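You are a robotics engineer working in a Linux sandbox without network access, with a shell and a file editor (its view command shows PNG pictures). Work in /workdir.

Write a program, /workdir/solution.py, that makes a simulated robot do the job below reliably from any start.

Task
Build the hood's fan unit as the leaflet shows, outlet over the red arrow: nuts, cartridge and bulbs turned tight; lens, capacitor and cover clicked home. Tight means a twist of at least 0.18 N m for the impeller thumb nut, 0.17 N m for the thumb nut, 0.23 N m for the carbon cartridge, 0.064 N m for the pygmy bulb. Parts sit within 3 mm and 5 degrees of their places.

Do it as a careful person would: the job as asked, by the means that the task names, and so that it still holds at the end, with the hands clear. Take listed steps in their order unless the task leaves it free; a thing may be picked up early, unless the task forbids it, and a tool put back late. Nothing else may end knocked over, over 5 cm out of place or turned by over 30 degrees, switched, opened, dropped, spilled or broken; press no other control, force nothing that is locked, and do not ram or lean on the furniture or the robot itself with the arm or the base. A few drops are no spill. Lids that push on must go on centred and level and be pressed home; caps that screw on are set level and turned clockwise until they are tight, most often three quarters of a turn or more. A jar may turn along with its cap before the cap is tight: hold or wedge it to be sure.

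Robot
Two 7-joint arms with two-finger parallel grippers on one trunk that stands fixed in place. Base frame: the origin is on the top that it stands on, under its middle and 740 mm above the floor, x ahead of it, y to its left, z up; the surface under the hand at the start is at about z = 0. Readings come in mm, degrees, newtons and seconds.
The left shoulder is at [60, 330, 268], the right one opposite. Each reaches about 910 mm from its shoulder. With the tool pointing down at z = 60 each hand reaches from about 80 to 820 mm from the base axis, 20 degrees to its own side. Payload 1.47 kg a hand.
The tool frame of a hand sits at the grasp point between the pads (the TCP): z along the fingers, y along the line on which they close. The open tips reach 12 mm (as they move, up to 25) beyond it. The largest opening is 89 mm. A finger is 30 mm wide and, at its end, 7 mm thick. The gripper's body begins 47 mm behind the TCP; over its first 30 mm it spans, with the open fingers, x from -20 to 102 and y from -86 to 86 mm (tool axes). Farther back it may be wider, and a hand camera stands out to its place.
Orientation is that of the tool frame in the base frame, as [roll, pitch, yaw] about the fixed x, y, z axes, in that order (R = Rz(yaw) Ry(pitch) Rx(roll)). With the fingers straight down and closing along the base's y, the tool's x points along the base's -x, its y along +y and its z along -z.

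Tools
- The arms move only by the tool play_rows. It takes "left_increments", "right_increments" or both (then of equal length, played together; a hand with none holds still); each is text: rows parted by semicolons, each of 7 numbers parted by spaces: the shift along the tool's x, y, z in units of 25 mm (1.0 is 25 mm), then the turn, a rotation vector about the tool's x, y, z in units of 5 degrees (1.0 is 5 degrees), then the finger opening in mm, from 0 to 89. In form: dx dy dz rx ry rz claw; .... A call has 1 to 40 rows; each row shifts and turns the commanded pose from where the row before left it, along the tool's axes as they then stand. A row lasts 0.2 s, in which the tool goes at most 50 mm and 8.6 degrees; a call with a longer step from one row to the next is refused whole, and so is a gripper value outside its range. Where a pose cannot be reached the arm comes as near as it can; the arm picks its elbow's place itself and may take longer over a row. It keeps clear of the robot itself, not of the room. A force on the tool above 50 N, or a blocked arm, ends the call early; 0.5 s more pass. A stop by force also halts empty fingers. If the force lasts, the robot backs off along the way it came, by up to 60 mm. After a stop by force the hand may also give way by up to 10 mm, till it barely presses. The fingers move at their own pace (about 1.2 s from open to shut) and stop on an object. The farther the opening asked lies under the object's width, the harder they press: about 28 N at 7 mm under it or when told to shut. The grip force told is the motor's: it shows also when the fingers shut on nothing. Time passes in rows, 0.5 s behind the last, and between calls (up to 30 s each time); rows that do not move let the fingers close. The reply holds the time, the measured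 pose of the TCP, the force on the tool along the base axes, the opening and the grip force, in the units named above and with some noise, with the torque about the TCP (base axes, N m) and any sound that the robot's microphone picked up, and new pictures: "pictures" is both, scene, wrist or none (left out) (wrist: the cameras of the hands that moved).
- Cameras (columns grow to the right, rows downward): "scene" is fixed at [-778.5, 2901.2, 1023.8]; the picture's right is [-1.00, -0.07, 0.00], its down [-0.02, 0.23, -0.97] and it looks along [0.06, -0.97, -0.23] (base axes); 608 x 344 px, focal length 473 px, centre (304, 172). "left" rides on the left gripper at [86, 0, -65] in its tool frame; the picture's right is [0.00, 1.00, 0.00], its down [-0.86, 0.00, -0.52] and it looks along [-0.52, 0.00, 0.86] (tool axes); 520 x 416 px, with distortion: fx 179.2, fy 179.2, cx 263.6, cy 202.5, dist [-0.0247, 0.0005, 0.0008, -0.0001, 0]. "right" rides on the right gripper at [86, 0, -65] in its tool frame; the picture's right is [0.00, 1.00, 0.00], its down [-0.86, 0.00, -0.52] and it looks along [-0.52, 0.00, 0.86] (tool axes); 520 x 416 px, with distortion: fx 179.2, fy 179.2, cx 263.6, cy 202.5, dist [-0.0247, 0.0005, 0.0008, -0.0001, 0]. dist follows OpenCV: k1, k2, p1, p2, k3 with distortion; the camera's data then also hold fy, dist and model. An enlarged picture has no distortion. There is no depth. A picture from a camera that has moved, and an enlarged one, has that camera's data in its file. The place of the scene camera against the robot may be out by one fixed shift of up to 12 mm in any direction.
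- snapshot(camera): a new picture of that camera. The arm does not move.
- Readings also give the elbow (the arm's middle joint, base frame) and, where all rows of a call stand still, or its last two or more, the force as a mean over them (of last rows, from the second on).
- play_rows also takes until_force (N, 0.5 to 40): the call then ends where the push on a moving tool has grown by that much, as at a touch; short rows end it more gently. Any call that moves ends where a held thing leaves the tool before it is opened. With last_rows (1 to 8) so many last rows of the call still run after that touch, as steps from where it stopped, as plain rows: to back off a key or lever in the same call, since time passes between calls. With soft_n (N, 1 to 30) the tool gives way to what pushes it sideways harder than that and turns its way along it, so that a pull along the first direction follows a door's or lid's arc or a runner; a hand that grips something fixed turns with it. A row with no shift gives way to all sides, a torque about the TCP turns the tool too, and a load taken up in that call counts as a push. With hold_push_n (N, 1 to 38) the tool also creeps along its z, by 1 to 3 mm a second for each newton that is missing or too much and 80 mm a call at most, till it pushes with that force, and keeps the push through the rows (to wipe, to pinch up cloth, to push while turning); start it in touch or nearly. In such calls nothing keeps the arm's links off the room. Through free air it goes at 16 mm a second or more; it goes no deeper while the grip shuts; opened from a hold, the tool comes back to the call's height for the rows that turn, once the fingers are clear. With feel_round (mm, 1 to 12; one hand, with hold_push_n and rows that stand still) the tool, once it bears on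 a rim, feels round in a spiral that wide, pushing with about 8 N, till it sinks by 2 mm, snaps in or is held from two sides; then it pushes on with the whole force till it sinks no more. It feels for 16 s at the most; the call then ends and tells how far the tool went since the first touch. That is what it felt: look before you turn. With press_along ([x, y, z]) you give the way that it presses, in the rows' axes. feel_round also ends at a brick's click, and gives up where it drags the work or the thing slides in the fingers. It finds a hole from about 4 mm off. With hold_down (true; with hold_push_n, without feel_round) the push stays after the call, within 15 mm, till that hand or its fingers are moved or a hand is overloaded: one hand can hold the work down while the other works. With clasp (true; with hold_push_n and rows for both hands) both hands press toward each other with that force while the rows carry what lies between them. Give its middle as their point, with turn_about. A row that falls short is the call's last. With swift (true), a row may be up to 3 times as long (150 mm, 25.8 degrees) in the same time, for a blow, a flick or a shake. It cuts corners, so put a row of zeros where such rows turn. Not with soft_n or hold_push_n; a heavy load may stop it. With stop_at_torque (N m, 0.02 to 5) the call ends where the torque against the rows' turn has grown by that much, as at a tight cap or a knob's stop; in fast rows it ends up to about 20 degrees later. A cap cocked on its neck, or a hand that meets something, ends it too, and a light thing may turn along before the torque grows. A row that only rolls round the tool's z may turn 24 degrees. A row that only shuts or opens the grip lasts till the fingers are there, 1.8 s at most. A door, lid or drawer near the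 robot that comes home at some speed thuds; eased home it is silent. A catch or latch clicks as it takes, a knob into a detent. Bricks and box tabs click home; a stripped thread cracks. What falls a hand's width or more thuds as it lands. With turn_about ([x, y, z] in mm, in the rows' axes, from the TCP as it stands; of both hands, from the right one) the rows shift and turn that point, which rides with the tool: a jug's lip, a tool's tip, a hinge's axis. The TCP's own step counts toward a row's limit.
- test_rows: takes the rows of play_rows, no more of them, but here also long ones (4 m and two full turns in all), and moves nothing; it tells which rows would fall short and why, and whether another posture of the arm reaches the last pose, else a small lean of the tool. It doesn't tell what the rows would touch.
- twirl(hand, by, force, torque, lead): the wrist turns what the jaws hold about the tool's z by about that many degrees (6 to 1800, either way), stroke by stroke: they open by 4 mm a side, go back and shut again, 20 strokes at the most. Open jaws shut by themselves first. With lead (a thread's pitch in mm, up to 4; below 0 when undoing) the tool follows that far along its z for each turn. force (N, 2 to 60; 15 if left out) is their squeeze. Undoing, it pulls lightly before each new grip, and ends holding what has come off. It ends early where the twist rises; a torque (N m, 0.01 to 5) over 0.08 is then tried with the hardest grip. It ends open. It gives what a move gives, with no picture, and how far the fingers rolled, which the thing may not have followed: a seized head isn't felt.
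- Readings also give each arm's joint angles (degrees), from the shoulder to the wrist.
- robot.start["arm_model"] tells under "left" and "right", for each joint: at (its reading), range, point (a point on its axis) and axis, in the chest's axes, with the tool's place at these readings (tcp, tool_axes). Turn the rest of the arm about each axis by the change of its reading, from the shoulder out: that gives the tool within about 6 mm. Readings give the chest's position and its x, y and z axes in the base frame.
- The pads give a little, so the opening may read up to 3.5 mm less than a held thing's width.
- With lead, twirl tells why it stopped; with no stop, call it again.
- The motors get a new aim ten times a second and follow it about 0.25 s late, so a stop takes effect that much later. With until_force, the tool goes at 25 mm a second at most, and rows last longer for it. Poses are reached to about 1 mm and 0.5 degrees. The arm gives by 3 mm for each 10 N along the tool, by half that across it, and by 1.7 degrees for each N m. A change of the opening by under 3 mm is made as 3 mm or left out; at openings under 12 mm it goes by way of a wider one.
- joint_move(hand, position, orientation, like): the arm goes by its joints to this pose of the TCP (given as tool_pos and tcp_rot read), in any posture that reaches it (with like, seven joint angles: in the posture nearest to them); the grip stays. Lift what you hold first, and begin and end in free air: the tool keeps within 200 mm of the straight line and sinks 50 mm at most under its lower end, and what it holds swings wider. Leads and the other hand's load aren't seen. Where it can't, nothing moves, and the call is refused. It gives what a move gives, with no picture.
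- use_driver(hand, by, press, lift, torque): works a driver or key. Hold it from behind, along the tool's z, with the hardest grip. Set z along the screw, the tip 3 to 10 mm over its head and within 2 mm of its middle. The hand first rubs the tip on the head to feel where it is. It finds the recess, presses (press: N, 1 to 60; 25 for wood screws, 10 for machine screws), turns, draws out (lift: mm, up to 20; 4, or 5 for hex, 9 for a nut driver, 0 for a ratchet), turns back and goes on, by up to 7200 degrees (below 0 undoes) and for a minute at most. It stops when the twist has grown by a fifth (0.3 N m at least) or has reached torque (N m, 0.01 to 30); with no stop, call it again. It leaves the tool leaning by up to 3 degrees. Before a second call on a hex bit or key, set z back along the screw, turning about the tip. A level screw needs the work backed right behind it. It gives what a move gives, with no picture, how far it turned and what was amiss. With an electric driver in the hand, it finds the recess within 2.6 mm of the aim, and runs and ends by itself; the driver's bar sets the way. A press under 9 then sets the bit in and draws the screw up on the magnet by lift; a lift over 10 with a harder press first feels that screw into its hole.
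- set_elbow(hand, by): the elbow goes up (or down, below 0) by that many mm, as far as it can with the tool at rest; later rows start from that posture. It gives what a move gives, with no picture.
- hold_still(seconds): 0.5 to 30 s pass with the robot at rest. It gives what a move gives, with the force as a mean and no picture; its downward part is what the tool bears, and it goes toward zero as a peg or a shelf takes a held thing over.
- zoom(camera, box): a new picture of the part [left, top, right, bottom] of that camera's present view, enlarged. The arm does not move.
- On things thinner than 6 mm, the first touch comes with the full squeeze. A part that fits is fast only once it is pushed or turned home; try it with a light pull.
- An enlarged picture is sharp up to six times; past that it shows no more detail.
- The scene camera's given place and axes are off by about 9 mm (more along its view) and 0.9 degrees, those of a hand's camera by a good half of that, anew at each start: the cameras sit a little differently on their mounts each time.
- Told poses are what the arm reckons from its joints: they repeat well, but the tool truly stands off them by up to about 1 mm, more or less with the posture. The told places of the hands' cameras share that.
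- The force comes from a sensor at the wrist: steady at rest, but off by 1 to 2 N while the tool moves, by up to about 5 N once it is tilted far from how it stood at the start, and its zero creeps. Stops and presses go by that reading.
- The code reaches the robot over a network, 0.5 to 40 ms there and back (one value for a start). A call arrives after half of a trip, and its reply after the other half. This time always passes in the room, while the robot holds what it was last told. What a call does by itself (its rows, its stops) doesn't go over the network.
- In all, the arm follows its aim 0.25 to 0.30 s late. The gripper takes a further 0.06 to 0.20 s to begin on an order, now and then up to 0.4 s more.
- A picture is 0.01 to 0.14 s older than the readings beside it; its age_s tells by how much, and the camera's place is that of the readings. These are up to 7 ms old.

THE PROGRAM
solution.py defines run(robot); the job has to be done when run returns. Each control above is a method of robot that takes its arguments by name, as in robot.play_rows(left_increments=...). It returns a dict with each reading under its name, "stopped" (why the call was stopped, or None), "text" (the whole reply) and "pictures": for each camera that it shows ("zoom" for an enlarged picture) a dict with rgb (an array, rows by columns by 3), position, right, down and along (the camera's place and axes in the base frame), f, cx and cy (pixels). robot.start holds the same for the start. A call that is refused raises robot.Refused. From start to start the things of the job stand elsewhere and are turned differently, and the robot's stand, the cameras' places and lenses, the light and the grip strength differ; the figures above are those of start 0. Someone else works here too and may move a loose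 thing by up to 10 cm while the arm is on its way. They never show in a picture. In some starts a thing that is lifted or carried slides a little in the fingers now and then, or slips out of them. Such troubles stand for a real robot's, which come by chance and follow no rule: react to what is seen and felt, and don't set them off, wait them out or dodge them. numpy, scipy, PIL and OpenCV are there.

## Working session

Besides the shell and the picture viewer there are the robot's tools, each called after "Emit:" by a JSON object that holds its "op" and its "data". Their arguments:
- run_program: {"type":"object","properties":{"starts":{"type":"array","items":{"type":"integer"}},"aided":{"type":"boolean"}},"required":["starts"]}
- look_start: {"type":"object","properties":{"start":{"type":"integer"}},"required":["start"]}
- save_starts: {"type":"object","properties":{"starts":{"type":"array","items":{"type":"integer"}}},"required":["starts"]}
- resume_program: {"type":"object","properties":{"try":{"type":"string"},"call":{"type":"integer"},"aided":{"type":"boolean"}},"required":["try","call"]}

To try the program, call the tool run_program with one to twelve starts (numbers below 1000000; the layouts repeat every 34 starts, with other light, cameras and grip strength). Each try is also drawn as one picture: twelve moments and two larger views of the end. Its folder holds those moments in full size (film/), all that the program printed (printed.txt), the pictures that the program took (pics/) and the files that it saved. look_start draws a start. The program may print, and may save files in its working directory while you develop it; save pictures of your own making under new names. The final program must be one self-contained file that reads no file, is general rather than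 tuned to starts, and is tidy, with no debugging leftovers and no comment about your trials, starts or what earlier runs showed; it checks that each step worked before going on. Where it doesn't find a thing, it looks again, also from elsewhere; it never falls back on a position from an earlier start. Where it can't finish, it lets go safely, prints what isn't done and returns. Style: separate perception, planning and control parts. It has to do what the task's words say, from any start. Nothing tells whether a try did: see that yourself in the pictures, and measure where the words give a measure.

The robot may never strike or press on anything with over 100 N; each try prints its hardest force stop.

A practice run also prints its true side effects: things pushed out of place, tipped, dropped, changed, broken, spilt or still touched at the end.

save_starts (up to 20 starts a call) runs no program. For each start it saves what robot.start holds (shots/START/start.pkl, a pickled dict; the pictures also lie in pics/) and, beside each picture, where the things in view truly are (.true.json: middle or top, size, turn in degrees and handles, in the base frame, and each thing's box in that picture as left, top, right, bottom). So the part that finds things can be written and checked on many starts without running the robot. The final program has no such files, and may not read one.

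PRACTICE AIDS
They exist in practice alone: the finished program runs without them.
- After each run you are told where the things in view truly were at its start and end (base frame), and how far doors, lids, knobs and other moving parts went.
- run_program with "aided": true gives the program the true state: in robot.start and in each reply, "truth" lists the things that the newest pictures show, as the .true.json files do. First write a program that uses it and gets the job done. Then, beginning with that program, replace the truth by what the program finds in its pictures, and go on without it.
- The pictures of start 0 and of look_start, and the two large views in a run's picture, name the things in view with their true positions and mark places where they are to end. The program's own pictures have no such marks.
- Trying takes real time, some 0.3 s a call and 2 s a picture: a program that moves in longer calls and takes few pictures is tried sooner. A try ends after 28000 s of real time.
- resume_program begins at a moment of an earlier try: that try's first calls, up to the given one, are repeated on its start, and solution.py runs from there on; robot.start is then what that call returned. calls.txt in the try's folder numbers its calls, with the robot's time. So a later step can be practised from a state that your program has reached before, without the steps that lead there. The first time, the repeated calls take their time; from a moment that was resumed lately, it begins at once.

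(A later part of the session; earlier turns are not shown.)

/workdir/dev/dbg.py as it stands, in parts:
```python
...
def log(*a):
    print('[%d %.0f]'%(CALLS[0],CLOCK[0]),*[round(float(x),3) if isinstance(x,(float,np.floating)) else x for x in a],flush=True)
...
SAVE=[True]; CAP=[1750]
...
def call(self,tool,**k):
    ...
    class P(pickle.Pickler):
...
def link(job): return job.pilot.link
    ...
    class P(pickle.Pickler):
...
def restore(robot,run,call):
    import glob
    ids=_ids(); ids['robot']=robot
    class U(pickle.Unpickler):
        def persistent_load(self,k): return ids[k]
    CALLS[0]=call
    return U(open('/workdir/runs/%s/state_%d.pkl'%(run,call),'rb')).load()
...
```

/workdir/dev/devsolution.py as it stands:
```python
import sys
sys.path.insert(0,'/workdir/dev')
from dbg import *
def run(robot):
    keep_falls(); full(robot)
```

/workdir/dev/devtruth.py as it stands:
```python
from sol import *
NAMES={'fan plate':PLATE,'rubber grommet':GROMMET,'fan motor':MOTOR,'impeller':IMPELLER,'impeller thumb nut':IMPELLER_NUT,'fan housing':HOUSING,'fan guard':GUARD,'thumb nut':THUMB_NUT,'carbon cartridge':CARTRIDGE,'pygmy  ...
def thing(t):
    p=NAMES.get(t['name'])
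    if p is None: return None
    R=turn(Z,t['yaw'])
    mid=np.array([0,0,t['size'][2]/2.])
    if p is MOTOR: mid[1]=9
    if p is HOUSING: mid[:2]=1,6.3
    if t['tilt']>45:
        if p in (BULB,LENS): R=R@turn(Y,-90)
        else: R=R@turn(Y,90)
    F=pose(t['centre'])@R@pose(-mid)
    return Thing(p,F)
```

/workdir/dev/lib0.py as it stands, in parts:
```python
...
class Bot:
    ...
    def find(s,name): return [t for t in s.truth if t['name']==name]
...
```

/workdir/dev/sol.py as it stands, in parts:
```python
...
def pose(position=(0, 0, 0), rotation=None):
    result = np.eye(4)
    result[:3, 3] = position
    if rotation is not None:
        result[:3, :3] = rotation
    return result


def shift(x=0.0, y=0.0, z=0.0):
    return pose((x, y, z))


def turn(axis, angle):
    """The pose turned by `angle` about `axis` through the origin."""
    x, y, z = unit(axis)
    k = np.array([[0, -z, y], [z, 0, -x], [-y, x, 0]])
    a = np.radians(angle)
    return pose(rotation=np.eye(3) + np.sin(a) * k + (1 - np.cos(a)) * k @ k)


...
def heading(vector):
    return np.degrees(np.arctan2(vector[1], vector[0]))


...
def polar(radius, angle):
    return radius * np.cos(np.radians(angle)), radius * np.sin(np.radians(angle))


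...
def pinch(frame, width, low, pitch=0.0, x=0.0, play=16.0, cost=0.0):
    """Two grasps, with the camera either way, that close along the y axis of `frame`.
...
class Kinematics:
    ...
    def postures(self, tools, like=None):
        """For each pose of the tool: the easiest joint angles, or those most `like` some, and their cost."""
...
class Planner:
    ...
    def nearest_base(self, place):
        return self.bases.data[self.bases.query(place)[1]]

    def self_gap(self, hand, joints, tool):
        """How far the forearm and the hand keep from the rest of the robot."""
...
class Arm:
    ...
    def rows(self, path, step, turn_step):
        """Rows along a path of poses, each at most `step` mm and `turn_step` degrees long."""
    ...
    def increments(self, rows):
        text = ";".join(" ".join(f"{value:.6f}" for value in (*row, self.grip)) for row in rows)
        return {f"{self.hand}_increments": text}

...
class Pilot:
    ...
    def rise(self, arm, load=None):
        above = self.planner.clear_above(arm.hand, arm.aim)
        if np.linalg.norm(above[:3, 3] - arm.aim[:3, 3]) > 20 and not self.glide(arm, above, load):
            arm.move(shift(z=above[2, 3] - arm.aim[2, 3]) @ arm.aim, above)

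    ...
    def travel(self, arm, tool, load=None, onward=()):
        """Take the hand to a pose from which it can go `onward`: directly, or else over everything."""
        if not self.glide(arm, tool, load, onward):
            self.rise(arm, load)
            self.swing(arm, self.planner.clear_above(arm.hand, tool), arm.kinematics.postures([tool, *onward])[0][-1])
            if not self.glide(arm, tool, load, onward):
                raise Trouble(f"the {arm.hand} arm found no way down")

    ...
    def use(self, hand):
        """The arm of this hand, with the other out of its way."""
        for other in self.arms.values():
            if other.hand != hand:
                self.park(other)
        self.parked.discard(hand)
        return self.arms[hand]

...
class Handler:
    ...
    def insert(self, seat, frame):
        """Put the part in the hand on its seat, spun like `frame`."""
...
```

```bash
cd /workdir; cat src/h_job.py | sed -n 1,420p
```

```text
# =============================================================================
# Control: getting about and looking round
# =============================================================================

def log(*a):
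    pass


PASSING_HEIGHT = 105.0   # of an empty hand, over the table
CARRYING_HEIGHT = 45.0   # of a part, so that it hasn't far to fall


class Pilot:
    """Moves one arm at a time, with the other parked."""

    def __init__(self, robot):
        self.link = Link(robot)
        self.arms = {hand: Arm(self.link, hand) for hand in HANDS}
        self.planner = Planner({hand: arm.kinematics for hand, arm in self.arms.items()})
        self.world = World(self.planner.fixtures)
        self.parked = set()
        for arm in self.arms.values():
            arm.blinds = self.planner.fixtures

    def carrying_height(self, thing, start, end):
        """How high to carry a thing: low, but above the loose parts near its way."""
        track = cKDTree(np.linspace(start[:2, 3], end[:2, 3], 20))
        near = [other for other in self.world.loose if other.part.grasps and other is not thing
                and track.query(other.middle[:2])[0] < other.part.shape.reach + thing.part.shape.reach + 110]
        return max([CARRYING_HEIGHT, *(other.surface()[:, 2].max() + 10 for other in near)])

    def glide(self, arm, tool, load=None, onward=()):
        """Go by rows, if the present posture gets there and on through the poses `onward`. Returns whether it did."""
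        body, height = hand_outline(round(arm.grip))[1], PASSING_HEIGHT
        if load:
            body = np.r_[body, apply(load.held, thinned(load.thing.part.shape.surface, 10))]
            height = self.carrying_height(load.thing, arm.aim, tool)
        path = self.planner.route(arm.hand, arm.aim, arm.joints, tool, body, height, self.world.room(load and load.thing))
        if path is None or not arm.reaches(*path, *onward):
            log("no glide", path is None)
            return False
        arm.go(*path, step=35 if load else 45)
        return True

    def rise(self, arm, load=None):
        above = self.planner.clear_above(arm.hand, arm.aim)
        if np.linalg.norm(above[:3, 3] - arm.aim[:3, 3]) > 20 and not self.glide(arm, above, load):
            arm.move(shift(z=above[2, 3] - arm.aim[2, 3]) @ arm.aim, above)

    def swing(self, arm, tool, like=None):
        """Go by the joints from one high pose to another."""
        side = SIDE[arm.hand]
        if not (arm.jump(tool, like) or any(arm.jump(shift(x, side * y, 340) @ downward(side * 45)) and arm.jump(tool, like)
                                            for x, y in ((330, 560), (400, 200)))):
            raise Trouble(f"the {arm.hand} arm found no way")

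    def travel(self, arm, tool, load=None, onward=()):
        """Take the hand to a pose from which it can go `onward`: directly, or else over everything."""
        if not self.glide(arm, tool, load, onward):
            self.rise(arm, load)
            self.swing(arm, self.planner.clear_above(arm.hand, tool), arm.kinematics.postures([tool, *onward])[0][-1])
            if not self.glide(arm, tool, load, onward):
                raise Trouble(f"the {arm.hand} arm found no way down")

    def park(self, arm):
        if arm.hand not in self.parked:
            self.rise(arm)
            self.swing(arm, parking(arm.hand))
            self.parked.add(arm.hand)

    def use(self, hand):
        """The arm of this hand, with the other out of its way."""
        for other in self.arms.values():
            if other.hand != hand:
                self.park(other)
        self.parked.discard(hand)
        return self.arms[hand]

    def survey(self, x, stops):
        """Pictures of the whole table."""
        pictures = []
        for hand, ys in stops.items():
            arm = self.use(hand)
            arm.grip = FULL_OPENING
            self.rise(arm)
            self.swing(arm, viewpoint(hand, x, ys[0]))
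            for y in ys:
                arm.go(viewpoint(hand, x, y))
                pictures += arm.tiles()
            arm.eye.learn_wood([picture for picture in pictures if picture.eye is arm.eye])
        return pictures

    def calibrate(self, hand, survey):
        """Find how a camera sits on its mount, from views of the plate."""
        arm, plate = self.use(hand), self.world.plate
        sweep = self.planner.calibration_sweep(hand, plate, self.world.room())
        if sweep is None:
            raise Trouble(f"the {hand} hand can't get over the plate")
        views = [sweep.tool @ turn(Z, roll) for roll in np.linspace(max(sweep.first, -120), min(sweep.last, 120), 4)]
        self.travel(arm, shift(z=110) @ views[0])
        pictures = [arm.look_at(plate.surface())]
        for view in views:
            arm.go(view)
            pictures += arm.tiles()
        return self.world.fit_mount(pictures, [picture for picture in survey if picture.eye is arm.eye])

    def take_stock(self):
        """Find the plate, calibrate the cameras on it, and find everything else."""
        pictures = []
        for x, stops in SURVEYS:
            pictures += self.survey(x, stops)
            if self.world.plate is None:
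                self.world.find_plate(pictures)
                if self.world.plate and not all(self.calibrate(hand, pictures) for hand in HANDS):
                    self.world.plate = None
            if self.world.plate:
                self.world.review(pictures)
                if not any(part.grasps for part in self.world.missing()):
                    return
        if self.world.plate is None:
            raise Trouble("the plate wasn't found")

    def views(self, target, offsets, count):
        """Take a hand to the easiest few of the places at which its camera has these offsets from `target`."""
        for _, hand, tool in self.planner.lookouts(target, target + np.array(offsets), self.world.room())[:count]:
            arm = self.use(hand)
            arm.grip = FULL_OPENING
            self.travel(arm, tool)
            yield arm

    def check_plate(self):
        offsets = [(*polar(130, angle), 400) for angle in range(0, 360, 60)]
        pictures = [picture for arm in self.views(self.world.plate.frame[:3, 3], offsets, 2) for picture in arm.tiles()]
        if pictures:
            self.world.follow_plate(pictures)

    def close_views(self, target, count):
        return self.views(target, [(*polar(100, angle), 200) for angle in range(0, 360, 45)], count)

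    def seek(self, pictures, part, place, reach):
        """Search pictures for a part that has fallen, and look closely at what may be it."""
        best = None
        for lead in self.world.leads(pictures, part, place, reach)[:3]:
            guess = lead[0].thing
            close = [arm.look_at(guess.surface(), 30) for arm in self.close_views(guess.middle, 3)]
            best = best_first(filter(None, (best, self.world.examine(close or pictures, lead))))[0]
            if best.merit > CERTAIN:
                break
        if best and best.merit > LIKELY:
            self.world.loose.append(best.thing)

    def look_round(self, place, part, fallen):
        """Look afresh at the table round a place, and at all of it if that leaves the part missing."""
        offsets = [(*polar(110, angle), 370) for angle in range(0, 360, 72)]
        pictures = [picture for arm in self.views(place * [1, 1, 0], offsets, 3) for picture in arm.tiles()]
        if fallen:
            self.seek(pictures, part, place, NEIGHBOURHOOD + part.shape.reach)
        self.world.review(pictures, place)
        for x, stops in SURVEYS:
            if part in self.world.missing():
                pictures = self.survey(x, stops)
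                if fallen:
                    self.seek(pictures, part, self.world.plate.middle, WORK_AREA)
                self.world.review(pictures)

    def find_top(self, thing):
        """Look at the ends of a thing, and turn its pose over if its top is at the other one."""
        axis, evidence = thing.frame[:3, 2], 0.0
        angles = range(0, 360, 60) if abs(axis[2]) > 0.9 else heading(axis) + np.array([0, 180, 25, 205, -25, 155])
        for arm in self.views(thing.middle, [(*polar(175, angle), 230) for angle in angles], 3):
            picture = arm.look_at(thing.surface(), 20)
            if self.world.confirm([picture], thing, 4, COARSE) is False:
                raise Trouble(f"the {thing.part.name} isn't where it was")
            evidence += uprightness(picture, thing, self.world.things(thing))
            log("ends", thing.part.name, end_hues(picture, thing, self.world.things(thing)), evidence)
            if abs(evidence) > 0.7:
                break
        if evidence < 0:
            thing.frame = thing.frame @ shift(z=thing.part.shape.high[2]) @ turn(X, 180)


# =============================================================================
# Control: the job
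# =============================================================================

LOOK_HEIGHT = 85.0    # over a grasp
ASTRAY = 6.0          # how far beside its guide a part has missed it
SEATED = 2.7          # how far above its seat a part may seem to be
PATIENCE = 12         # troubles in one step


@dataclass
class Load:
    """A part in a hand."""
    arm: Arm
    thing: Thing
    hold: Hold          # how and where it was taken
    held: np.ndarray    # the part in the tool frame

    def follow(self):
        self.thing.frame = self.arm.tool @ self.held

    def tool_for(self, frame):
        return frame @ inverse(self.held)

    def check(self):
        if not self.arm.holding():
            raise Trouble(f"the {self.thing.part.name} slipped out")


class Handler:
    """Takes parts up, carries them and puts them where they belong."""

    def __init__(self, pilot):
        self.pilot, self.world, self.planner = pilot, pilot.world, pilot.planner
        self.arm, self.load = None, None
        self.target = None   # the pose at which the hand has its present task

    def reach(self, hand, tool, opening, height):
        """Take an empty hand to a height over a pose."""
        self.arm, self.target = self.pilot.use(hand), tool
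        self.arm.grip = opening
        self.pilot.travel(self.arm, shift(z=height) @ tool, onward=[tool])

    def pick(self, thing, hold):
        grasp, part, thing.frame = hold.grasp, thing.part, hold.frame
        self.reach(hold.hand, hold.tool, grasp.opening, LOOK_HEIGHT)
        tips = apply(hold.tool, [0, 0, finger_reach(grasp.width)])[2]
        arm, hover = self.arm, min(thing.surface()[:, 2].max() - tips + 12, 55)
        for doubt, spreads in ((5, COARSE), (2, CLOSE)):
            if self.world.confirm([arm.look_at(thing.surface(), 2 * doubt + 6)], thing, doubt, spreads) is False:
                self.target = None
                raise Trouble(f"the {part.name} isn't where it was")
            tool = thing.frame @ grasp.frame
            if self.world.room(thing).hand_gap(tool, grasp.opening) < -0.5:
                raise Trouble(f"there is no room round the {part.name}")
            if math.dist((shift(z=hover) @ tool)[:3, 3], arm.tool[:3, 3]) > 1.2:
                arm.settle(shift(z=hover) @ tool)
        arm.lower(tool[2, 3], 6, step=5)
        if arm.tool[2, 3] - tool[2, 3] > 3.5:
            raise Trouble(f"the fingers were stopped above the {part.name}")
        arm.set_grip(grasp.width - part.squeeze)
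        log("gripped", arm.tool[:3, 3] - tool[:3, 3], arm.width, grasp.width, arm.reading("grasp_force"), arm.reading("ft_force"))
        if not arm.holding() or abs(arm.width - grasp.width) > 3.5:
            arm.set_grip(grasp.opening)
            raise Trouble(f"the fingers missed the {part.name}")
        self.world.confirm([arm.look_at(thing.surface(), 9)], thing, 1.5, (2, 1.5, *FINE))
        hold.frame = thing.frame
        self.load = Load(arm, thing, hold, inverse(arm.tool) @ thing.frame)
        stopped = arm.move(shift(z=30) @ arm.aim, step=5, until_force=11)["stopped"]
        self.load.check()
        if stopped:
            arm.go(shift(z=tool[2, 3] - arm.aim[2, 3]) @ arm.aim, step=5)
            self.let_go()
            raise Trouble(f"the {part.name} doesn't come up")

    def carry(self, frame, height):
        """Take the part in the hand to a height over a pose. Returns a picture from which its hold is measured anew."""
        load, arm, thing = self.load, self.arm, self.load.thing
        self.target = load.tool_for(frame)
        self.pilot.travel(arm, shift(z=height) @ self.target, load, [self.target])
        load.check()
        load.follow()
        picture = arm.look_at(thing.surface(), 14)
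        self.world.find_in_hand(picture, thing, arm.tool)
        load.held = inverse(arm.tool) @ thing.frame
        return picture

    def let_go(self):
        self.arm.set_grip(self.load.hold.grasp.opening)
        self.load = None
        self.withdraw()

    def withdraw(self):
        """Raise the hand, after drawing it a little away from an arm's base if that is in its way."""
        aim = self.arm.aim
        away = unit(aim[:2, 3] - self.planner.nearest_base(aim[:2, 3]))
        paths = [(shift(*(gap * away)) @ aim, shift(*(gap * away), 60) @ aim) for gap in (0, 3, 12, 30)]
        self.arm.move(*next((path for path in paths if self.arm.reaches(*path)), paths[0]), step=20)

    def set_down(self, frame):
        self.carry(frame, 40)
        tool = self.load.tool_for(frame)
        self.arm.settle(shift(z=9) @ tool)
        self.arm.lower(tool[2, 3] - 5, 3, step=2)
        log("set down", self.arm.tool[2, 3] - tool[2, 3])
        if self.arm.tool[2, 3] - tool[2, 3] > 6:
            raise Trouble(f"something lies where the {self.load.thing.part.name} was to be set down")
        self.load.thing.frame = frame
        self.let_go()

    def slide_plate(self, hold, slide):
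        self.reach(hold.hand, hold.tool, hold.grasp.opening, LOOK_HEIGHT)
        arm, plate = self.arm, self.world.plate
        arm.settle(hold.tool)
        arm.set_grip(hold.grasp.width - PLATE.squeeze)
        for _ in range(2):   # the arm gives under the drag, so it falls short at first
            lag = (slide @ hold.tool - arm.tool)[:2, 3]
            arm.move(shift(*lag, 2) @ arm.aim, step=4, until_force=38, still=2)
            log("slid", (arm.tool - hold.tool)[:3, 3], slide[:2, 3], arm.reading("ft_force"), arm.width)
        arm.move(arm.tool, step=4)
        plate.frame = shift(*(arm.tool - hold.tool)[:2, 3]) @ plate.frame
        arm.set_grip(hold.grasp.opening)
        self.withdraw()

    def insert(self, seat, frame):
        """Put the part in the hand on its seat, spun like `frame`."""
        load, arm, plate = self.load, self.arm, self.world.plate
        spun = inverse(plate.frame) @ frame
        for width in (3, 5, 7):
            close = self.carry(plate.frame @ spun, seat.entry + 12)
            fit = fit_edges([close, arm.look_at(plate.surface(), 0)], self.world.assembly(), plate.frame,
                            [2, 2, 1, 0, 0, 0.8], CLOSE, [load.thing])
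            log("plate", apply(fit.motion, frame[:3, 3]) - frame[:3, 3], rotation_vector(fit.motion), fit.support, fit.points)
            if fit.support < 0.4:
                raise Trouble("the plate isn't where it was")
            plate.frame = fit.motion @ plate.frame
            tool = load.tool_for(plate.frame @ spun)
            arm.settle(shift(z=seat.entry + 4) @ tool)
            for force, feeling_above in ((3, np.inf), (8, seat.entry - 3.5), (8, 0)):
                if arm.tool[2, 3] - tool[2, 3] > feeling_above:
                    arm.feel_round(width)
                    if math.dist(arm.tool[:2, 3], tool[:2, 3]) > ASTRAY:
                        break
                arm.lower(tool[2, 3] - 3, force)
                log("pushed", force, arm.tool[:3, 3] - tool[:3, 3], arm.reading("ft_force"))
                load.check()
                if arm.tool[2, 3] - tool[2, 3] < seat.gap:
                    load.follow()
                    return
            arm.go(shift(z=seat.entry + 12 + tool[2, 3] - arm.aim[2, 3]) @ arm.aim, step=8)
        raise Trouble(f"the {seat.part.name} doesn't go in")

    def press(self, thing, seat):
        """Press on a part with the fingertips, and again harder if it should have clicked and hasn't."""
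        top = thing.part.shape.high[2]
        holds = self.planner.holds(pressing(top), ROUND, self.world.plate.frame @ seat.frame, self.world.room(thing))
        if not holds:
            raise Trouble(f"there is no room to press on the {thing.part.name}")
        hold = min(holds.values(), key=lambda hold: hold.cost + HANDOVER_COST * (hold.hand != self.arm.hand))
        self.reach(hold.hand, hold.tool, hold.grasp.opening, seat.gap + 22)
        self.arm.set_grip(hold.grasp.opening)
        self.arm.settle(shift(z=seat.gap + 10) @ hold.tool)
        for force in (seat.push, 1.3 * seat.push):
            reply = self.arm.lower(hold.tool[2, 3] - 3 - force / 2.2, force, step=2)  # keep
            log("pressed", force, self.arm.tool[:3, 3] - hold.tool[:3, 3], self.arm.reading("ft_force"), bool(reply["stopped"]))
            if self.arm.link.clicked or not seat.clicks:
                break
        self.arm.move(shift(z=25) @ self.arm.aim, step=12)
        self.arm.grip = FULL_OPENING / 2
        self.withdraw()

    def make_safe(self):
        """After a trouble: put down what is held, or forget what has been lost, and draw the hand back."""
        load = self.load
        if load and self.arm.holding():
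            self.withdraw()
            self.set_down(self.planner.resting_place(load.thing.part, load.hold, self.world.room(load.thing)))
        elif self.target is not None:
            if load:
                load.follow()
                self.world.loose.remove(load.thing)
                self.load = None
            self.withdraw()
        self.target = None


class Turning:
    """Turns the part in the hand down its thread, stroke by stroke."""

    def __init__(self, handler, seat, thing):
        self.handler, self.thread, self.thing = handler, seat.thread, thing
        self.grasp, self.goal = seat.part.grasps[0], handler.world.plate.frame @ seat.frame
        self.thing.frame = pose(self.thing.frame[:3, 3]) @ turn(Z, heading(self.thing.frame[:2, 0]))
        sweeps = [handler.planner.sweep(hand, self.goal @ self.grasp.frame, self.grasp.width + SLACK,
                                        handler.world.room(self.thing), 40) for hand in HANDS]
        if not any(sweeps):
            raise Trouble(f"there is no room to turn the {seat.part.name}")
        self.sweep = min(filter(None, sweeps), key=lambda sweep: sweep.cost + HANDOVER_COST * (sweep.hand != self.arm.hand))
        self.zeros = []   # the twist that the wrist reads with nothing to turn
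        log("sweep", self.sweep.hand, self.sweep.first, self.sweep.last, self.sweep.cost)

    @property
    def arm(self):
        return self.handler.arm

    @property
    def roll(self):
        return self.sweep.roll(self.arm.aim)

    def measure(self):
        """See how far the part has gone down."""
        thing = self.thing
        fit = fit_edges([self.arm.look_at(thing.surface(), 12)], [thing], thing.frame, [0.4, 0.4, 3, 0, 0, 0],
                        CLOSE, self.handler.world.things(thing))
        log("measured", fit.support, fit.points)
        if fit.support > 0.33:
            thing.frame = fit.motion @ thing.frame

    def next_grip(self):
        """The pose from which the longest stroke can be made."""
        sweep, symmetry = self.sweep, self.thing.part.symmetry
        ahead = (sweep.roll(self.thing.frame @ self.grasp.frame) - sweep.first) % (360 / len(symmetry))
        tool = pose(self.thing.frame[:3, 3] - self.goal[:3, 3]) @ sweep.tool
        return tool @ turn(Z, sweep.first + (0 if symmetry is ROUND else ahead))

    def grip(self):
        self.zeros.append(self.arm.twist())
        self.arm.set_grip(self.grasp.width - self.thing.part.squeeze)
        if not self.arm.holding():
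            raise Trouble(f"the {self.thing.part.name} isn't on its thread")

    def take_hold(self):
        """Keep the present hold if it serves for turning; else take the part anew, from straight above."""
        handler, sweep = self.handler, self.sweep
        if handler.load:
            if sweep.hand == self.arm.hand and self.arm.aim[2, 2] < -0.99 and sweep.first <= self.roll <= sweep.last:
                handler.load = None
```

```bash
cd /workdir; cat src/h_job.py | sed -n 420,650p
```

```text
                handler.load = None
                self.zeros.append(self.arm.twist())
                return
            handler.let_go()
        handler.reach(sweep.hand, self.next_grip(), self.grasp.opening, 45)
        self.measure()
        self.arm.settle(shift(z=35) @ self.next_grip())
        self.arm.lower(self.next_grip()[2, 3], 6, step=5)
        self.grip()

    def wind_back(self):
        self.arm.set_grip(self.grasp.width + SLACK)
        if self.thing.part.symmetry is not ROUND:
            self.arm.go(shift(z=25) @ self.arm.aim)
        self.measure()
        self.arm.roll(self.sweep.roll(self.next_grip()) - self.roll)
        self.arm.go(self.next_grip(), step=5, until_force=7)
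        self.grip()
        log("stroke", self.thing.frame[:3, 3] - self.goal[:3, 3], self.arm.width, self.zeros[-1])

    def is_tight(self, twists):
        """Whether these twists, one for each small step, show the thread's end: by their peak or by slipping fingers."""
        second, highest = np.sort([0.0, 0.0, *twists])[-2:] - self.thread.twist
        return bool(highest > 0.16 or second > (0.06 if len(twists) < 16 else 0.025))

    def tighten(self):
        """Returns whether the part got tight."""
        thread, twists, snug_from = self.thread, [], None
        self.take_hold()
        try:
            for _ in range(90):
                if self.sweep.last - self.roll < 8:
                    self.wind_back()
                start = self.roll
                if snug_from is None:
                    reply = self.arm.roll(self.sweep.last - start, thread.pitch, thread.pace, stop_at_torque=thread.snug)
                    snug_from = len(twists) if reply["stopped"] else None
                else:
                    self.arm.roll(thread.step, still=2)
                    twists.append(self.arm.twist() - np.median(self.zeros))
                    if len(twists) >= snug_from + 3 and max(twists[-3:]) < 0.035 + 0.1 * thread.twist:
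                        snug_from = None
                log("turned", self.sweep.roll(self.arm.tool) - start, snug_from is not None, (twists or [0.0])[-1], self.arm.reading("ft_force"))
                self.thing.frame = self.thing.frame @ turn(Z, start - self.roll)
                if self.is_tight(twists):
                    return True
            return False
        finally:
            self.arm.set_grip(self.grasp.width + SLACK)
            self.handler.withdraw()


class Step:
    """One step of the leaflet."""

    def __init__(self, handler, seat):
        self.handler, self.seat = handler, seat
        self.pilot, self.world, self.planner = handler.pilot, handler.world, handler.planner
        self.thing = None        # the part that is being worked on
        self.oriented = []       # things whose ends have been told apart
        self.at_plate = False    # whether a hand has worked at the plate since that was last checked
        self.entered = False     # whether the part is on its guide
        self.tries = 0           # to make it fast, since it was put there
        self.fast = False
        self.troubles = 0

    @property
    def goal(self):
        return self.world.plate.frame @ self.seat.frame

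    @property
    def height(self):
        return self.thing.frame[2, 3] - self.goal[2, 3]

    def choose(self):
        """The nearest part that can be taken, with its next pick and place."""
        part = self.seat.part
        things = [thing for thing in self.world.loose if thing.part is part]
        for self.thing in sorted(things, key=lambda thing: math.dist(thing.middle, self.goal[:3, 3])):
            if part.ends_alike and self.thing not in self.oriented:
                self.pilot.find_top(self.thing)
                self.oriented.append(self.thing)
            room = self.world.room(self.thing)
            plan = (self.planner.transfer(self.thing, self.goal, self.seat.entry + 15, room)
                    or self.planner.turnover(self.thing, room))
            if plan:
                return plan
        raise Trouble(f"there is no way to take the {part.name}" if things else f"the {part.name} wasn't found")

    def bring(self):
        """Take a part one move on toward its seat."""
        taking, placing, final = self.choose()
        log("==", self.seat.name, taking.hand, (self.seat.part.grasps + self.seat.part.last_resorts + self.seat.part.turnovers).index(taking.grasp), taking.cost, placing.cost, final)
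        self.handler.pick(self.thing, taking)
        self.entered, self.fast, self.tries = False, False, 0
        if final:
            self.at_plate, self.pilot.link.clicked = True, False
            self.handler.insert(self.seat, placing.frame)
            self.entered = True
        else:
            self.handler.set_down(placing.frame)
            if taking.grasp in self.seat.part.turnovers:
                self.world.loose.remove(self.thing)
                self.pilot.look_round(self.thing.middle, self.seat.part, fallen=True)

    def fasten(self):
        """Turn or press the part home, as far as it needs that."""
        seat, link = self.seat, self.pilot.link
        self.at_plate, self.tries = True, self.tries + 1
        if seat.thread:
            self.fast = Turning(self.handler, seat, self.thing).tighten()
            return
        if self.handler.load:
            self.handler.let_go()
        if seat.push and (self.tries > 1 or (not link.clicked if seat.clicks else self.height > 1.8)):
            self.handler.press(self.thing, seat)
        self.fast = link.clicked or not seat.clicks

    def is_home(self, arms):
        """Whether the part is fast, and these arms' cameras see it on its seat."""
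        body = self.seat.part.shape.surface
        guide = np.r_[apply(self.goal, body), apply(self.goal, body) + min(self.seat.entry, 25) * Z]
        pictures = [arm.look_at(guide, 10) for arm in arms]
        seen = pictures and self.world.find_on_guide(pictures, self.thing, self.seat)
        log("fitted", self.seat.name, self.fast, seen, self.thing.frame[:3, 3] - self.goal[:3, 3])
        return bool(seen and self.fast and self.height < SEATED * (1 if self.tries < 2 else 1.7)), seen

    def advance(self):
        """Do what comes next. Returns whether the step is done."""
        most_tries = 2 if self.seat.thread or self.seat.push else 1
        if not self.entered or self.tries >= most_tries or self.height > self.seat.gap + 1:
            self.bring()
        if not self.entered:
            return False
        self.fasten()
        if not self.is_home([self.handler.arm])[0]:
            raise Trouble(f"the {self.seat.part.name} isn't home")
        return True

    def recover(self):
        """Find out afresh how things stand. Returns whether the step is done after all."""
        self.entered &= not (self.handler.load and self.handler.arm.holding())
        self.handler.make_safe()
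        if self.at_plate:
            self.pilot.check_plate()
            self.at_plate = False
        if self.entered and self.thing in self.world.loose:
            home, seen = self.is_home(self.pilot.close_views(apply(self.goal, self.seat.part.shape.middle), 2))
            if seen:
                return home
            self.world.loose.remove(self.thing)
        self.entered = False
        if self.troubles > 1 and self.thing in self.world.loose:
            self.world.loose.remove(self.thing)
        fallen = self.thing is not None and self.thing not in self.world.loose
        self.pilot.look_round((self.thing or self.world.plate).middle, self.seat.part, fallen)
        return False

    def run(self):
        unsure = False
        for _ in range(4 * PATIENCE):
            try:
                done, unsure = self.recover() if unsure else self.advance(), False
            except Trouble as trouble:
                print(f"{self.seat.name}: {trouble}")
                done, unsure, self.troubles = False, True, self.troubles + 1
                if self.handler.target is not None:
                    self.planner.setbacks.append((self.handler.arm.hand, self.handler.target))
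            if not unsure:
                self.handler.target = None
            if done:
                self.world.mount(self.thing, self.seat)
                return
            if self.troubles == PATIENCE:
                break
        raise Trouble(f"the {self.seat.name} couldn't be fitted")


class Job:
    def __init__(self, robot):
        self.pilot = Pilot(robot)
        self.handler = Handler(self.pilot)
        self.world, self.planner = self.pilot.world, self.pilot.planner

    def make_room(self):
        """Draw the plate a little way off if it stands too near an arm's base to be worked on."""
        plate = self.world.plate
        plan = self.planner.is_cramped(plate.frame) and self.planner.plate_shift(plate, self.world.room(plate))
        if plan:
            try:
                self.handler.slide_plate(*plan)
            except Trouble as trouble:
                print(f"While making room: {trouble}")
                self.handler.make_safe()
            self.pilot.check_plate()

    def fit(self, seat):
        Step(self.handler, seat).run()

    def finish(self):
        """Leave the hands empty and clear of the work."""
        parking_moves = [partial(self.pilot.park, arm) for arm in self.pilot.arms.values()]
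        for move in [self.handler.make_safe] * 2 + parking_moves:
            try:
                move()
            except Trouble as trouble:
                print(f"While clearing away: {trouble}")

    def run(self):
        try:
            self.pilot.take_stock()
            self.make_room()
            for seat in STEPS:
                self.fit(seat)
        except Trouble as trouble:
            print(f"Giving up: {trouble}")
        self.finish()
        undone = [seat.name for seat in STEPS if seat not in self.world.mounted]
        print("Not done: " + ", ".join(undone) if undone else "The fan unit is built.")


def run(robot):
    Job(robot).run()
```

```bash
cd /workdir; cat src/f_control.py; cat dev/dbg.py
```

```text
# =============================================================================
# Control: one arm, its gripper and its camera
# =============================================================================

class Trouble(Exception):
    """A step did not go as it should."""


class Link:
    """The robot, with its latest readings."""

    def __init__(self, robot):
        self.robot, self.readings = robot, robot.start
        self.clicked = False   # whether a catch has been heard

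    def call(self, tool, **arguments):
        try:
            reply = getattr(self.robot, tool)(**arguments)
        except self.robot.Refused as refusal:
            raise Trouble(f"{tool} was refused: {refusal}") from None
        if "left_tool_pos" in reply:
            self.readings = reply
            self.clicked |= any("snap" in line or "click" in line for line in reply["text"].splitlines() if "heard" in line)
        return reply


ROW_SHIFT, ROW_TURN, MOST_ROWS = 25.0, 5.0, 40


class Arm:
    def __init__(self, link, hand):
        self.link, self.hand = link, hand
        start = link.readings
        chest = pose(start["chest position"], np.array(start["chest axes"]).T)
        self.kinematics = Kinematics(start["arm_model"][hand], chest)
        lens = start["pictures"][hand]
        self.focal, self.centre = lens["f"], np.array([lens["cx"], lens["cy"]])
        self.size = np.array(np.shape(lens["rgb"])[1::-1])
        self.eye, self.blinds = Eye(), []
        self.aim = self.tool        # the commanded pose
        self.grip = FULL_OPENING    # the commanded opening

    def reading(self, name):
        return np.array(self.link.readings[f"{self.hand}_{name}"], float)

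    @property
    def tool(self):
        return pose(self.reading("tool_pos"), Rotation.from_euler("xyz", self.reading("tcp_rot"), True).as_matrix())

    @property
    def joints(self):
        return self.reading("joint angles")

    @property
    def width(self):
        return float(self.reading("width"))

    def rows(self, path, step, turn_step):
        """Rows along a path of poses, each at most `step` mm and `turn_step` degrees long."""
        knots = [self.aim, *path]
        turns = [rotation_vector(inverse(a) @ b) for a, b in zip(knots, knots[1:])]
        places = np.array([knot[:3, 3] for knot in knots])
        lengths = np.maximum(np.linalg.norm(np.diff(places, axis=0), axis=1) / step,
                             np.linalg.norm(turns, axis=1) / turn_step)
        marks = np.r_[0, np.cumsum(lengths + 1e-6)]
        rows, before = [], self.aim
        for mark in np.linspace(0, marks[-1], int(marks[-1] - 1e-3) + 2)[1:]:
            i = min(np.searchsorted(marks, mark) - 1, len(turns) - 1)
            share = (mark - marks[i]) / (marks[i + 1] - marks[i])
            after = pose(places[i] + share * (places[i + 1] - places[i]),
                         (knots[i] @ twist(np.r_[0, 0, 0, share * turns[i]]))[:3, :3])
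            change, before = inverse(before) @ after, after
            rows.append(np.r_[change[:3, 3] / ROW_SHIFT, rotation_vector(change) / ROW_TURN])
        return rows

    def increments(self, rows):
        text = ";".join(" ".join(f"{value:.6f}" for value in (*row, self.grip)) for row in rows)
        return {f"{self.hand}_increments": text}

    def play(self, rows, **options):
        """Play rows; returns the last reply."""
        for first in range(0, len(rows), MOST_ROWS):
            batch = rows[first:first + MOST_ROWS]
            reply = self.link.call("play_rows", **self.increments(batch), **options)
            for row in batch:
                self.aim = self.aim @ twist(np.r_[row[:3] * ROW_SHIFT, row[3:] * ROW_TURN])
            if reply["stopped"] or "out of reach" in reply["text"] or "hold_push_n" in options:
                self.aim = self.tool
                break
        return reply

    def move(self, *path, step=42.0, turn_step=8.0, still=1, **options):
        return self.play(self.rows(path, step, turn_step) + [np.zeros(6)] * still, **options)

    def go(self, *path, **options):
        """A move through free air, which has to arrive."""
        reply = self.move(*path, **options)
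        if reply["stopped"] or np.linalg.norm(self.tool[:3, 3] - path[-1][:3, 3]) > 6:
            raise Trouble(f"the {self.hand} arm did not get through: {reply['stopped'] or 'out of reach'}")

    def reaches(self, *path):
        stretch = 1 + len(self.rows(path, 42.0, 8.0)) // MOST_ROWS
        reply = self.link.call("test_rows", **self.increments(self.rows(path, 42.0 * stretch, 8.0 * stretch)))
        if "short by" in reply["text"]: log("test_rows", reply["text"][reply["text"].find("(row"):][:150])
        return "short by" not in reply["text"]

    def jump(self, tool, like=None):
        """Go by the joints, into the easiest posture or one `like` another. Returns whether there was a way."""
        joints = self.kinematics.postures([tool], like)[0][0]
        angles = Rotation.from_matrix(tool[:3, :3]).as_euler("xyz", degrees=True)
        try:
            reply = self.link.call("joint_move", hand=self.hand, position=tool[:3, 3].tolist(),
                                   orientation=angles.tolist(), like=joints.tolist())
        except Trouble:
            return False
        self.aim = tool
        if reply["stopped"]:
            self.aim = self.tool
            raise Trouble(f"the {self.hand} arm was stopped: {reply['stopped']}")
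        return True

    def settle(self, tool):
        """Come to a pose as closely as the arm's steps allow, unless something is felt in the way."""
        self.go(tool, step=5.0, until_force=7)
        for _ in range(2):
            error = tool[:3, 3] - self.tool[:3, 3]
            if np.abs(error[:2]).max() < 0.62 and abs(error[2]) < 0.9:
                break
            self.go(pose(np.where(np.abs(error) > 0.55, error, 0)) @ self.aim)
        self.aim = tool

        self.grip = float(np.clip(opening, 0, FULL_OPENING))
        return self.play([np.zeros(6)] * 2)

    def holding(self):
        """Whether something keeps the fingers from the opening asked."""
        return self.width > self.grip + 1.5

    def twist(self):
        return self.reading("ft_torque")[2]

    def roll(self, angle, pitch=0.0, pace=23.5, still=0, **options):
        """Turn about the tool's z, following a thread of this pitch."""
        count = int(abs(angle) / pace) + 1
        row = np.r_[0, 0, pitch * angle / 360 / ROW_SHIFT, 0, 0, angle / ROW_TURN] / count
        return self.play([row] * count + [np.zeros(6)] * still, **options)

    def lower(self, height, force, step=2.5):
        """Go straight down to this height, or until the push has grown by `force`."""
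        return self.move(shift(z=height - self.tool[2, 3]) @ self.aim, step=step, until_force=force, still=0)

    def feel_round(self, width):
        """Feel for a hole below what the hand holds."""
        down = -self.aim[2, :3]
        return self.play([np.zeros(6)] * 3, hold_push_n=8, feel_round=width, press_along=down.tolist())

    def picture(self, box):
        reply = self.link.call("zoom", camera=self.hand, box=[float(value) for value in box])
        hand = Thing(Part("hand", hand_shape(round(self.width))[1]), self.tool)
        return Picture(reply["pictures"]["zoom"], self.eye, [hand, *self.blinds])

    def look_at(self, points, border=10.0):
        """An enlarged picture that takes in these points, and `border` mm around them."""
        local = apply(inverse(self.tool @ CAMERA @ self.eye.mount), points)
        depth = np.maximum(local[:, 2:], 30)
        slant = local[:, :2] / depth
        low = np.maximum(self.centre + self.focal * (slant - border / depth).min(0), 0)
        high = np.minimum(self.centre + self.focal * (slant + border / depth).max(0), self.size)
        half = self.size / 2 * np.clip(((high - low) / self.size).max(), 1 / 6, 1)
        middle = np.clip((low + high) / 2, half, self.size - half)
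        return self.picture([*(middle - half), *(middle + half)])

    def tiles(self):
        """Four enlarged pictures of all that the camera sees ahead of the hand."""
        step = 0.32 * self.size
        corners = [np.array([self.centre[0] + i * step[0], j * step[1]]) for i in (-1, 0) for j in (0, 1)]
        return [self.picture([*corner, *(corner + step)]) for corner in corners]
import os
os.environ['OMP_NUM_THREADS']='1'
import sol, pickle, time, resource, traceback
from devtruth import *
np.set_printoptions(precision=2,suppress=True,linewidth=200)
N=[0]; CALLS=[0]; CLOCK=[0]; T0=time.time()
def log(*a):
    print('[%d %.0f]'%(CALLS[0],CLOCK[0]),*[round(float(x),3) if isinstance(x,(float,np.floating)) else x for x in a],flush=True)
sol.log=log
_fit=sol.fit_edges
def draw(p,things,others,motion):
    im=(255*(p.rgb[...,::-1]/255.)**0.7).astype(np.uint8).copy()
    pts,_=sol.visible_edges(p,[Thing(t.part,motion@t.frame) for t in things],others)
    for u,v in p.project(pts)[0]: im[int(v+.5),int(u+.5)]=(0,255,0)
    return im[::-1,::-1]
def fit(pictures,things,pivot,freedom,spreads=FINE,others=(),**k):
    f=_fit(pictures,things,pivot,freedom,spreads,others,**k)
    if SAVE[0] and len(pictures)<=2 and spreads is not SEARCH and len(spreads)!=11:
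        for p in pictures:
            N[0]+=1; cv2.imwrite('f_c%04d_%03d_%s.jpg'%(CALLS[0],N[0],things[0].part.name.replace(' ','')),draw(p,things,others,f.motion),[1,88])
    return f
SAVE=[True]; CAP=[1750]
sol.fit_edges=fit
_call=sol.Link.call
def call(self,tool,**k):
    if CALLS[0]>CAP[0]: raise Enough()
    CALLS[0]+=1
    try: r=_call(self,tool,**k)
    except sol.Trouble as e:
        CALLS[0]-=1; log("REFUSED",str(e)[:200]); raise
    CLOCK[0]=r.get('clock',CLOCK[0])
    if r.get('truth'): self.truth=r['truth']
    h=[x for x in r['text'].split('\n') if 'heard' in x]
    if h: log('HEARD',h)
    s=r.get('stopped')
    if s and 'as much as was asked' not in s and 'torque' not in s and 'twist' not in s: log('STOPPED',s)
    return r
sol.Link.call=call
def extra(r): return [x for x in r['text'].split('\n') if not x.startswith(('left_','right_','chest','clock','truth'))]
_leads=sol.World.leads; _examine=sol.World.examine
def dump(name,obj):
    ids={id(v):k for k,v in _ids().items()}
    class P(pickle.Pickler):
        def persistent_id(self,o): return ids.get(id(o))
    P(open('%s_%d.pkl'%(name,CALLS[0]),'wb')).dump(obj)
def keep_falls():
    def leads(self,pictures,part,place,reach):
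        if reach<400: dump('fall',(self,pictures,place,part,[]))
        return _leads(self,pictures,part,place,reach)
    def examine(self,pictures,lead):
        dump('exam',(self,pictures,lead,[])); return _examine(self,pictures,lead)
    sol.World.leads=leads; sol.World.examine=examine
def _ids():
    d={'P'+k:v for k,v in vars(sol).items() if isinstance(v,sol.Part)}; d['ROUND']=sol.ROUND
    d.update({'S'+s.name:s for s in sol.STEPS})
    for k,p in list(d.items()):
        if isinstance(p,sol.Part): d.update({k+'g%d'%i:g for i,g in enumerate(p.grasps+p.last_resorts+p.turnovers)})
    return d
def link(job): return job.pilot.link
def save(job):
    L=link(job); ids={id(v):k for k,v in _ids().items()}; ids[id(L.robot)]='robot'
    class P(pickle.Pickler):
        def persistent_id(self,o): return ids.get(id(o))
    r=L.readings; L.readings={k:v for k,v in r.items() if k!='pictures'}
    P(open('state_%d.pkl'%CALLS[0],'wb')).dump(job); L.readings=r
def restore(robot,run,call):
    import glob
    ids=_ids(); ids['robot']=robot
    class U(pickle.Unpickler):
        def persistent_load(self,k): return ids[k]
    CALLS[0]=call
    return U(open('/workdir/runs/%s/state_%d.pkl'%(run,call),'rb')).load()
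def show(arm,tag,r=None):
    log(tag,'t',arm.link.readings['clock'],arm.tool[:3,3],'yaw',heading(arm.tool[:2,0]),'F',arm.reading('ft_force'),'T',arm.link.readings[arm.hand+'_ft_torque'],'w',arm.width,arm.reading('grasp_force'),'j7',arm.joints[6],*(extra(r) if r else []))
def snap(arm,points,border,name):
    p=arm.look_at(points,border); cv2.imwrite('s_c%d_%s.jpg'%(CALLS[0],name),(255*(p.rgb[::-1,::-1,::-1]/255.)**0.7).astype(np.uint8)); return p
_jfit=sol.Job.fit
UNTIL=[None]
class Enough(Exception): pass
def jfit(self,seat):
    if seat in self.world.mounted: return
    if seat.name==UNTIL[0]: raise Enough()
    save(self); log('#### SAVED before',seat.name,'real %.0f cpu %.0f mem %d'%(time.time()-T0,time.process_time(),resource.getrusage(0).ru_maxrss/1024))
    return _jfit(self,seat)
sol.Job.fit=jfit
def full(robot,until=None):
    UNTIL[0]=until
    try: sol.run(robot)
    except Enough: pass
    except Exception: print(traceback.format_exc())
    log('END real %.0f cpu %.0f mem %d'%(time.time()-T0,time.process_time(),resource.getrusage(0).ru_maxrss/1024))
def resume(robot,run,call,until=None):
    UNTIL[0]=until
    job=restore(robot,run,call); job.pilot.take_stock=lambda:None
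    _s=save
    try:
        sol.Pilot.take_stock=lambda self:None; sol.Job.make_room=lambda self:None; del job.pilot.take_stock
        job.run()
    except Enough: pass
    except Exception: print(traceback.format_exc())
    log('END real %.0f cpu %.0f mem %d'%(time.time()-T0,time.process_time(),resource.getrusage(0).ru_maxrss/1024))
```

```bash
cd /workdir; ls runs/040_start189/state_*; cp solution.py dev/devsolution.py; cat > solution.py <<'E'
import sys
sys.path.insert(0,'/workdir/dev')
from dbg import *
def run(robot):
    SAVE[0]=False
    job=restore(robot,'040_start189',132); P,W=job.planner,job.world
    th=[t for t in W.loose if t.part is sol.GROMMET][0]
    c=np.array([92.,245,0]); base=P.nearest_base(c[:2]); out=heading(c[:2]-base); log('out',out,math.dist(base,c[:2]))
    sol.log=lambda *a:None
    for hand in ('right','left'):
        arm=job.pilot.use(hand); arm.grip=24.3
        g=pinch(pose(),17.8,1.8,20,7,6.5)[1]
        t=shift(*c)@turn(Z,out)@g.frame
        log(hand,'camera dir',heading(t[:2,0]))
        try: job.pilot.travel(arm,shift(z=85)@t,onward=[t])
        except Trouble as e: log(e); continue
        for grip in (24.3,):
          arm.grip=grip
          for flip in (1,):
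           for dy in (-30,0,30):
            for pitch in (0,8,12,16,20,30,45):
                res=[]
                for x in (12,9,6,3,0,-3,-6,-9):
                    tool=shift(*c)@turn(Z,out+dy)@pinch(pose(),17.8,1.8,pitch,x,6.5)[flip].frame
                    up=shift(*polar(25,out),85)@tool
                    r=arm.link.call('test_rows',**arm.increments(arm.rows([up,tool],80,16)))
                    ok='short by' not in r['text']
                    j=arm.kinematics.postures([tool])[0][0]
                    res.append('%d:%s(%.0f)'%(x,'ok' if ok else 'NO',P.self_gap(hand,j,tool)))
                    if not ok: res.append(r['text'][r['text'].find('(row'):][:90]); break
                log(hand,dy,pitch,' '.join(res))
        job.pilot.rise(arm)
E
```

```text
runs/040_start189/state_109.pkl
runs/040_start189/state_132.pkl
runs/040_start189/state_89.pkl
```

Emit:
{"op": "resume_program", "data": {"try": "040_start189", "call": 132}}

```text
start 189: the program ran to its end; ended at 174 s after 111 calls; force stops 0; side effects: none; picture: runs/041_start189/film.png
truly, at the start (base frame, mm): fan plate middle [329.0, 115.0, 60.0], turned -88.0 degrees; rubber grommet middle [164.0, 155.0, 5.0], turned -27.0 degrees; fan motor middle [255.0, 333.0, 30.0], turned -167.0 degrees; impeller middle [167.0, 493.0, 18.0], turned -104.0 degrees; fan housing middle [540.0, 421.0, 45.0], turned 26.0 degrees; fan guard middle [270.0, -176.0, 11.0], turned -90.0 degrees; impeller thumb nut middle [426.0, 633.0, 14.0], turned -104.0 degrees; carbon cartridge middle [484.0, -155.0, 20.0], turned -90.0 degrees; pygmy bulb middle [311.0, 447.0, 13.0], turned 150.0 degrees; pygmy bulb middle [524.0, 86.0, 13.0], turned -179.0 degrees; lamp lens middle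 [520.0, -291.0, 25.0], turned -113.0 degrees; capacitor middle [505.0, -48.0, 12.0], turned 111.0 degrees; terminal cover middle [522.0, 16.0, 11.0], turned 179.0 degrees; leaflet middle [673.0, 70.0, 133.0], turned -90.0 degrees; bulb holder middle [521.0, 180.0, 10.0], turned -90.0 degrees
truly, at the end (base frame, mm): fan plate middle [329.0, 115.0, 60.0], turned -88.0 degrees; rubber grommet middle [336.0, 192.0, 17.0], turned -35.0 degrees; rubber grommet middle [390.0, 162.0, 17.0], turned 108.0 degrees; fan motor middle [255.0, 333.0, 30.0], turned -167.0 degrees; impeller middle [167.0, 493.0, 18.0], turned -104.0 degrees; fan housing middle [540.0, 421.0, 45.0], turned 26.0 degrees; fan guard middle [270.0, -176.0, 11.0], turned -90.0 degrees; impeller thumb nut middle [426.0, 633.0, 14.0], turned -104.0 degrees; carbon cartridge middle [484.0, -155.0, 20.0], turned -90.0 degrees; pygmy bulb middle [311.0, 447.0, 13.0], turned 150.0 degrees; pygmy bulb middle [524.0, 86.0, 13.0], turned -179.0 degrees; lamp lens middle [520.0, -291.0, 25.0], turned -113.0 degrees; capacitor middle [505.0, -48.0, 12.0], turned 111.0 degrees; terminal cover middle [522.0, 16.0, 11.0], turned 179.0 degrees; bulb holder middle [521.0, 180.0, 10.0], turned -90.0 degrees; leaflet middle [673.0, 70.0, 133.0], turned -90.0 degrees
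ld meet the robot's body; short by 57.0 mm and 0.0 degrees; another pos
[163 158] right 0 0 12:NO(-26) (row 2: the arm would meet the other arm; short by 5.0 mm and 2.0 degrees; no clear postur
[165 158] right 0 8 12:ok(-10) 9:NO(-13) (row 2: the arm would meet the robot's body; short by 11.0 mm and 0.0 degrees; no clear po
[170 158] right 0 12 12:ok(-2) 9:ok(-5) 6:ok(-8) 3:ok(-10) 0:NO(-13) (row 2: the arm would meet the robot's body; short by 13.0 mm and 0.0 degrees; no clear po
[177 158] right 0 16 12:ok(7) 9:ok(4) 6:ok(1) 3:ok(-2) 0:ok(-5) -3:ok(-8) -6:NO(-11) (row 2: the arm would meet the robot's body; short by 7.0 mm and 0.0 degrees; no clear pos
[185 158] right 0 20 12:ok(15) 9:ok(12) 6:ok(9) 3:ok(6) 0:ok(3) -3:ok(1) -6:ok(-2) -9:ok(-5)
[193 158] right 0 30 12:ok(27) 9:ok(24) 6:ok(22) 3:ok(19) 0:ok(16) -3:ok(14) -6:ok(11) -9:ok(8)
[201 158] right 0 45 12:ok(32) 9:ok(29) 6:ok(26) 3:ok(24) 0:ok(21) -3:ok(18) -6:ok(16) -9:ok(13)
[202 158] right 30 0 12:NO(-32) (row 3: the arm would meet the other arm; short by 6.0 mm and 3.0 degrees; no clear postur
[203 158] right 30 8 12:NO(-18) (row 4: the arm would meet the robot's body; short by 12.0 mm and 0.0 degrees; no clear po
[206 158] right 30 12 12:ok(-10) 9:ok(-13) 6:NO(-15) (row 4: the arm would meet the robot's body; short by 5.0 mm and 0.0 degrees; no clear pos
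[212 158] right 30 16 12:ok(-2) 9:ok(-5) 6:ok(-8) 3:ok(-10) 0:ok(-13) -3:NO(-16) (row 3: the arm would meet the robot's body; short by 26.0 mm and 0.0 degrees; no clear po
[218 158] right 30 20 12:ok(2) 9:ok(-1) 6:ok(-4) 3:ok(-7) 0:ok(-10) -3:NO(-13) (row 3: the arm would meet the robot's body; short by 25.0 mm and 0.0 degrees; no clear po
[225 158] right 30 30 12:ok(5) 9:ok(2) 6:ok(-1) 3:ok(-4) 0:ok(-7) -3:ok(-10) -6:NO(-13) (row 4: the arm would meet the robot's body; short by 30.0 mm and 0.0 degrees; another pos
[232 158] right 30 45 12:ok(10) 9:ok(7) 6:ok(4) 3:ok(1) 0:ok(-2) -3:ok(-5) -6:NO(-8) (row 4: the arm would meet the robot's body; short by 22.0 mm and 0.0 degrees; another pos
[234 160] REFUSED joint_move was refused: it found no way there; nothing moved
[234 160] REFUSED joint_move was refused: it found no way there; nothing moved
[236 168] left camera dir -69.429
[236 168] REFUSED joint_move was refused: it found no way there; nothing moved
[237 172] REFUSED joint_move was refused: it found no way there; nothing moved
[238 174] REFUSED joint_move was refused: it found no way there; nothing moved
[238 174] the left arm found no way
```

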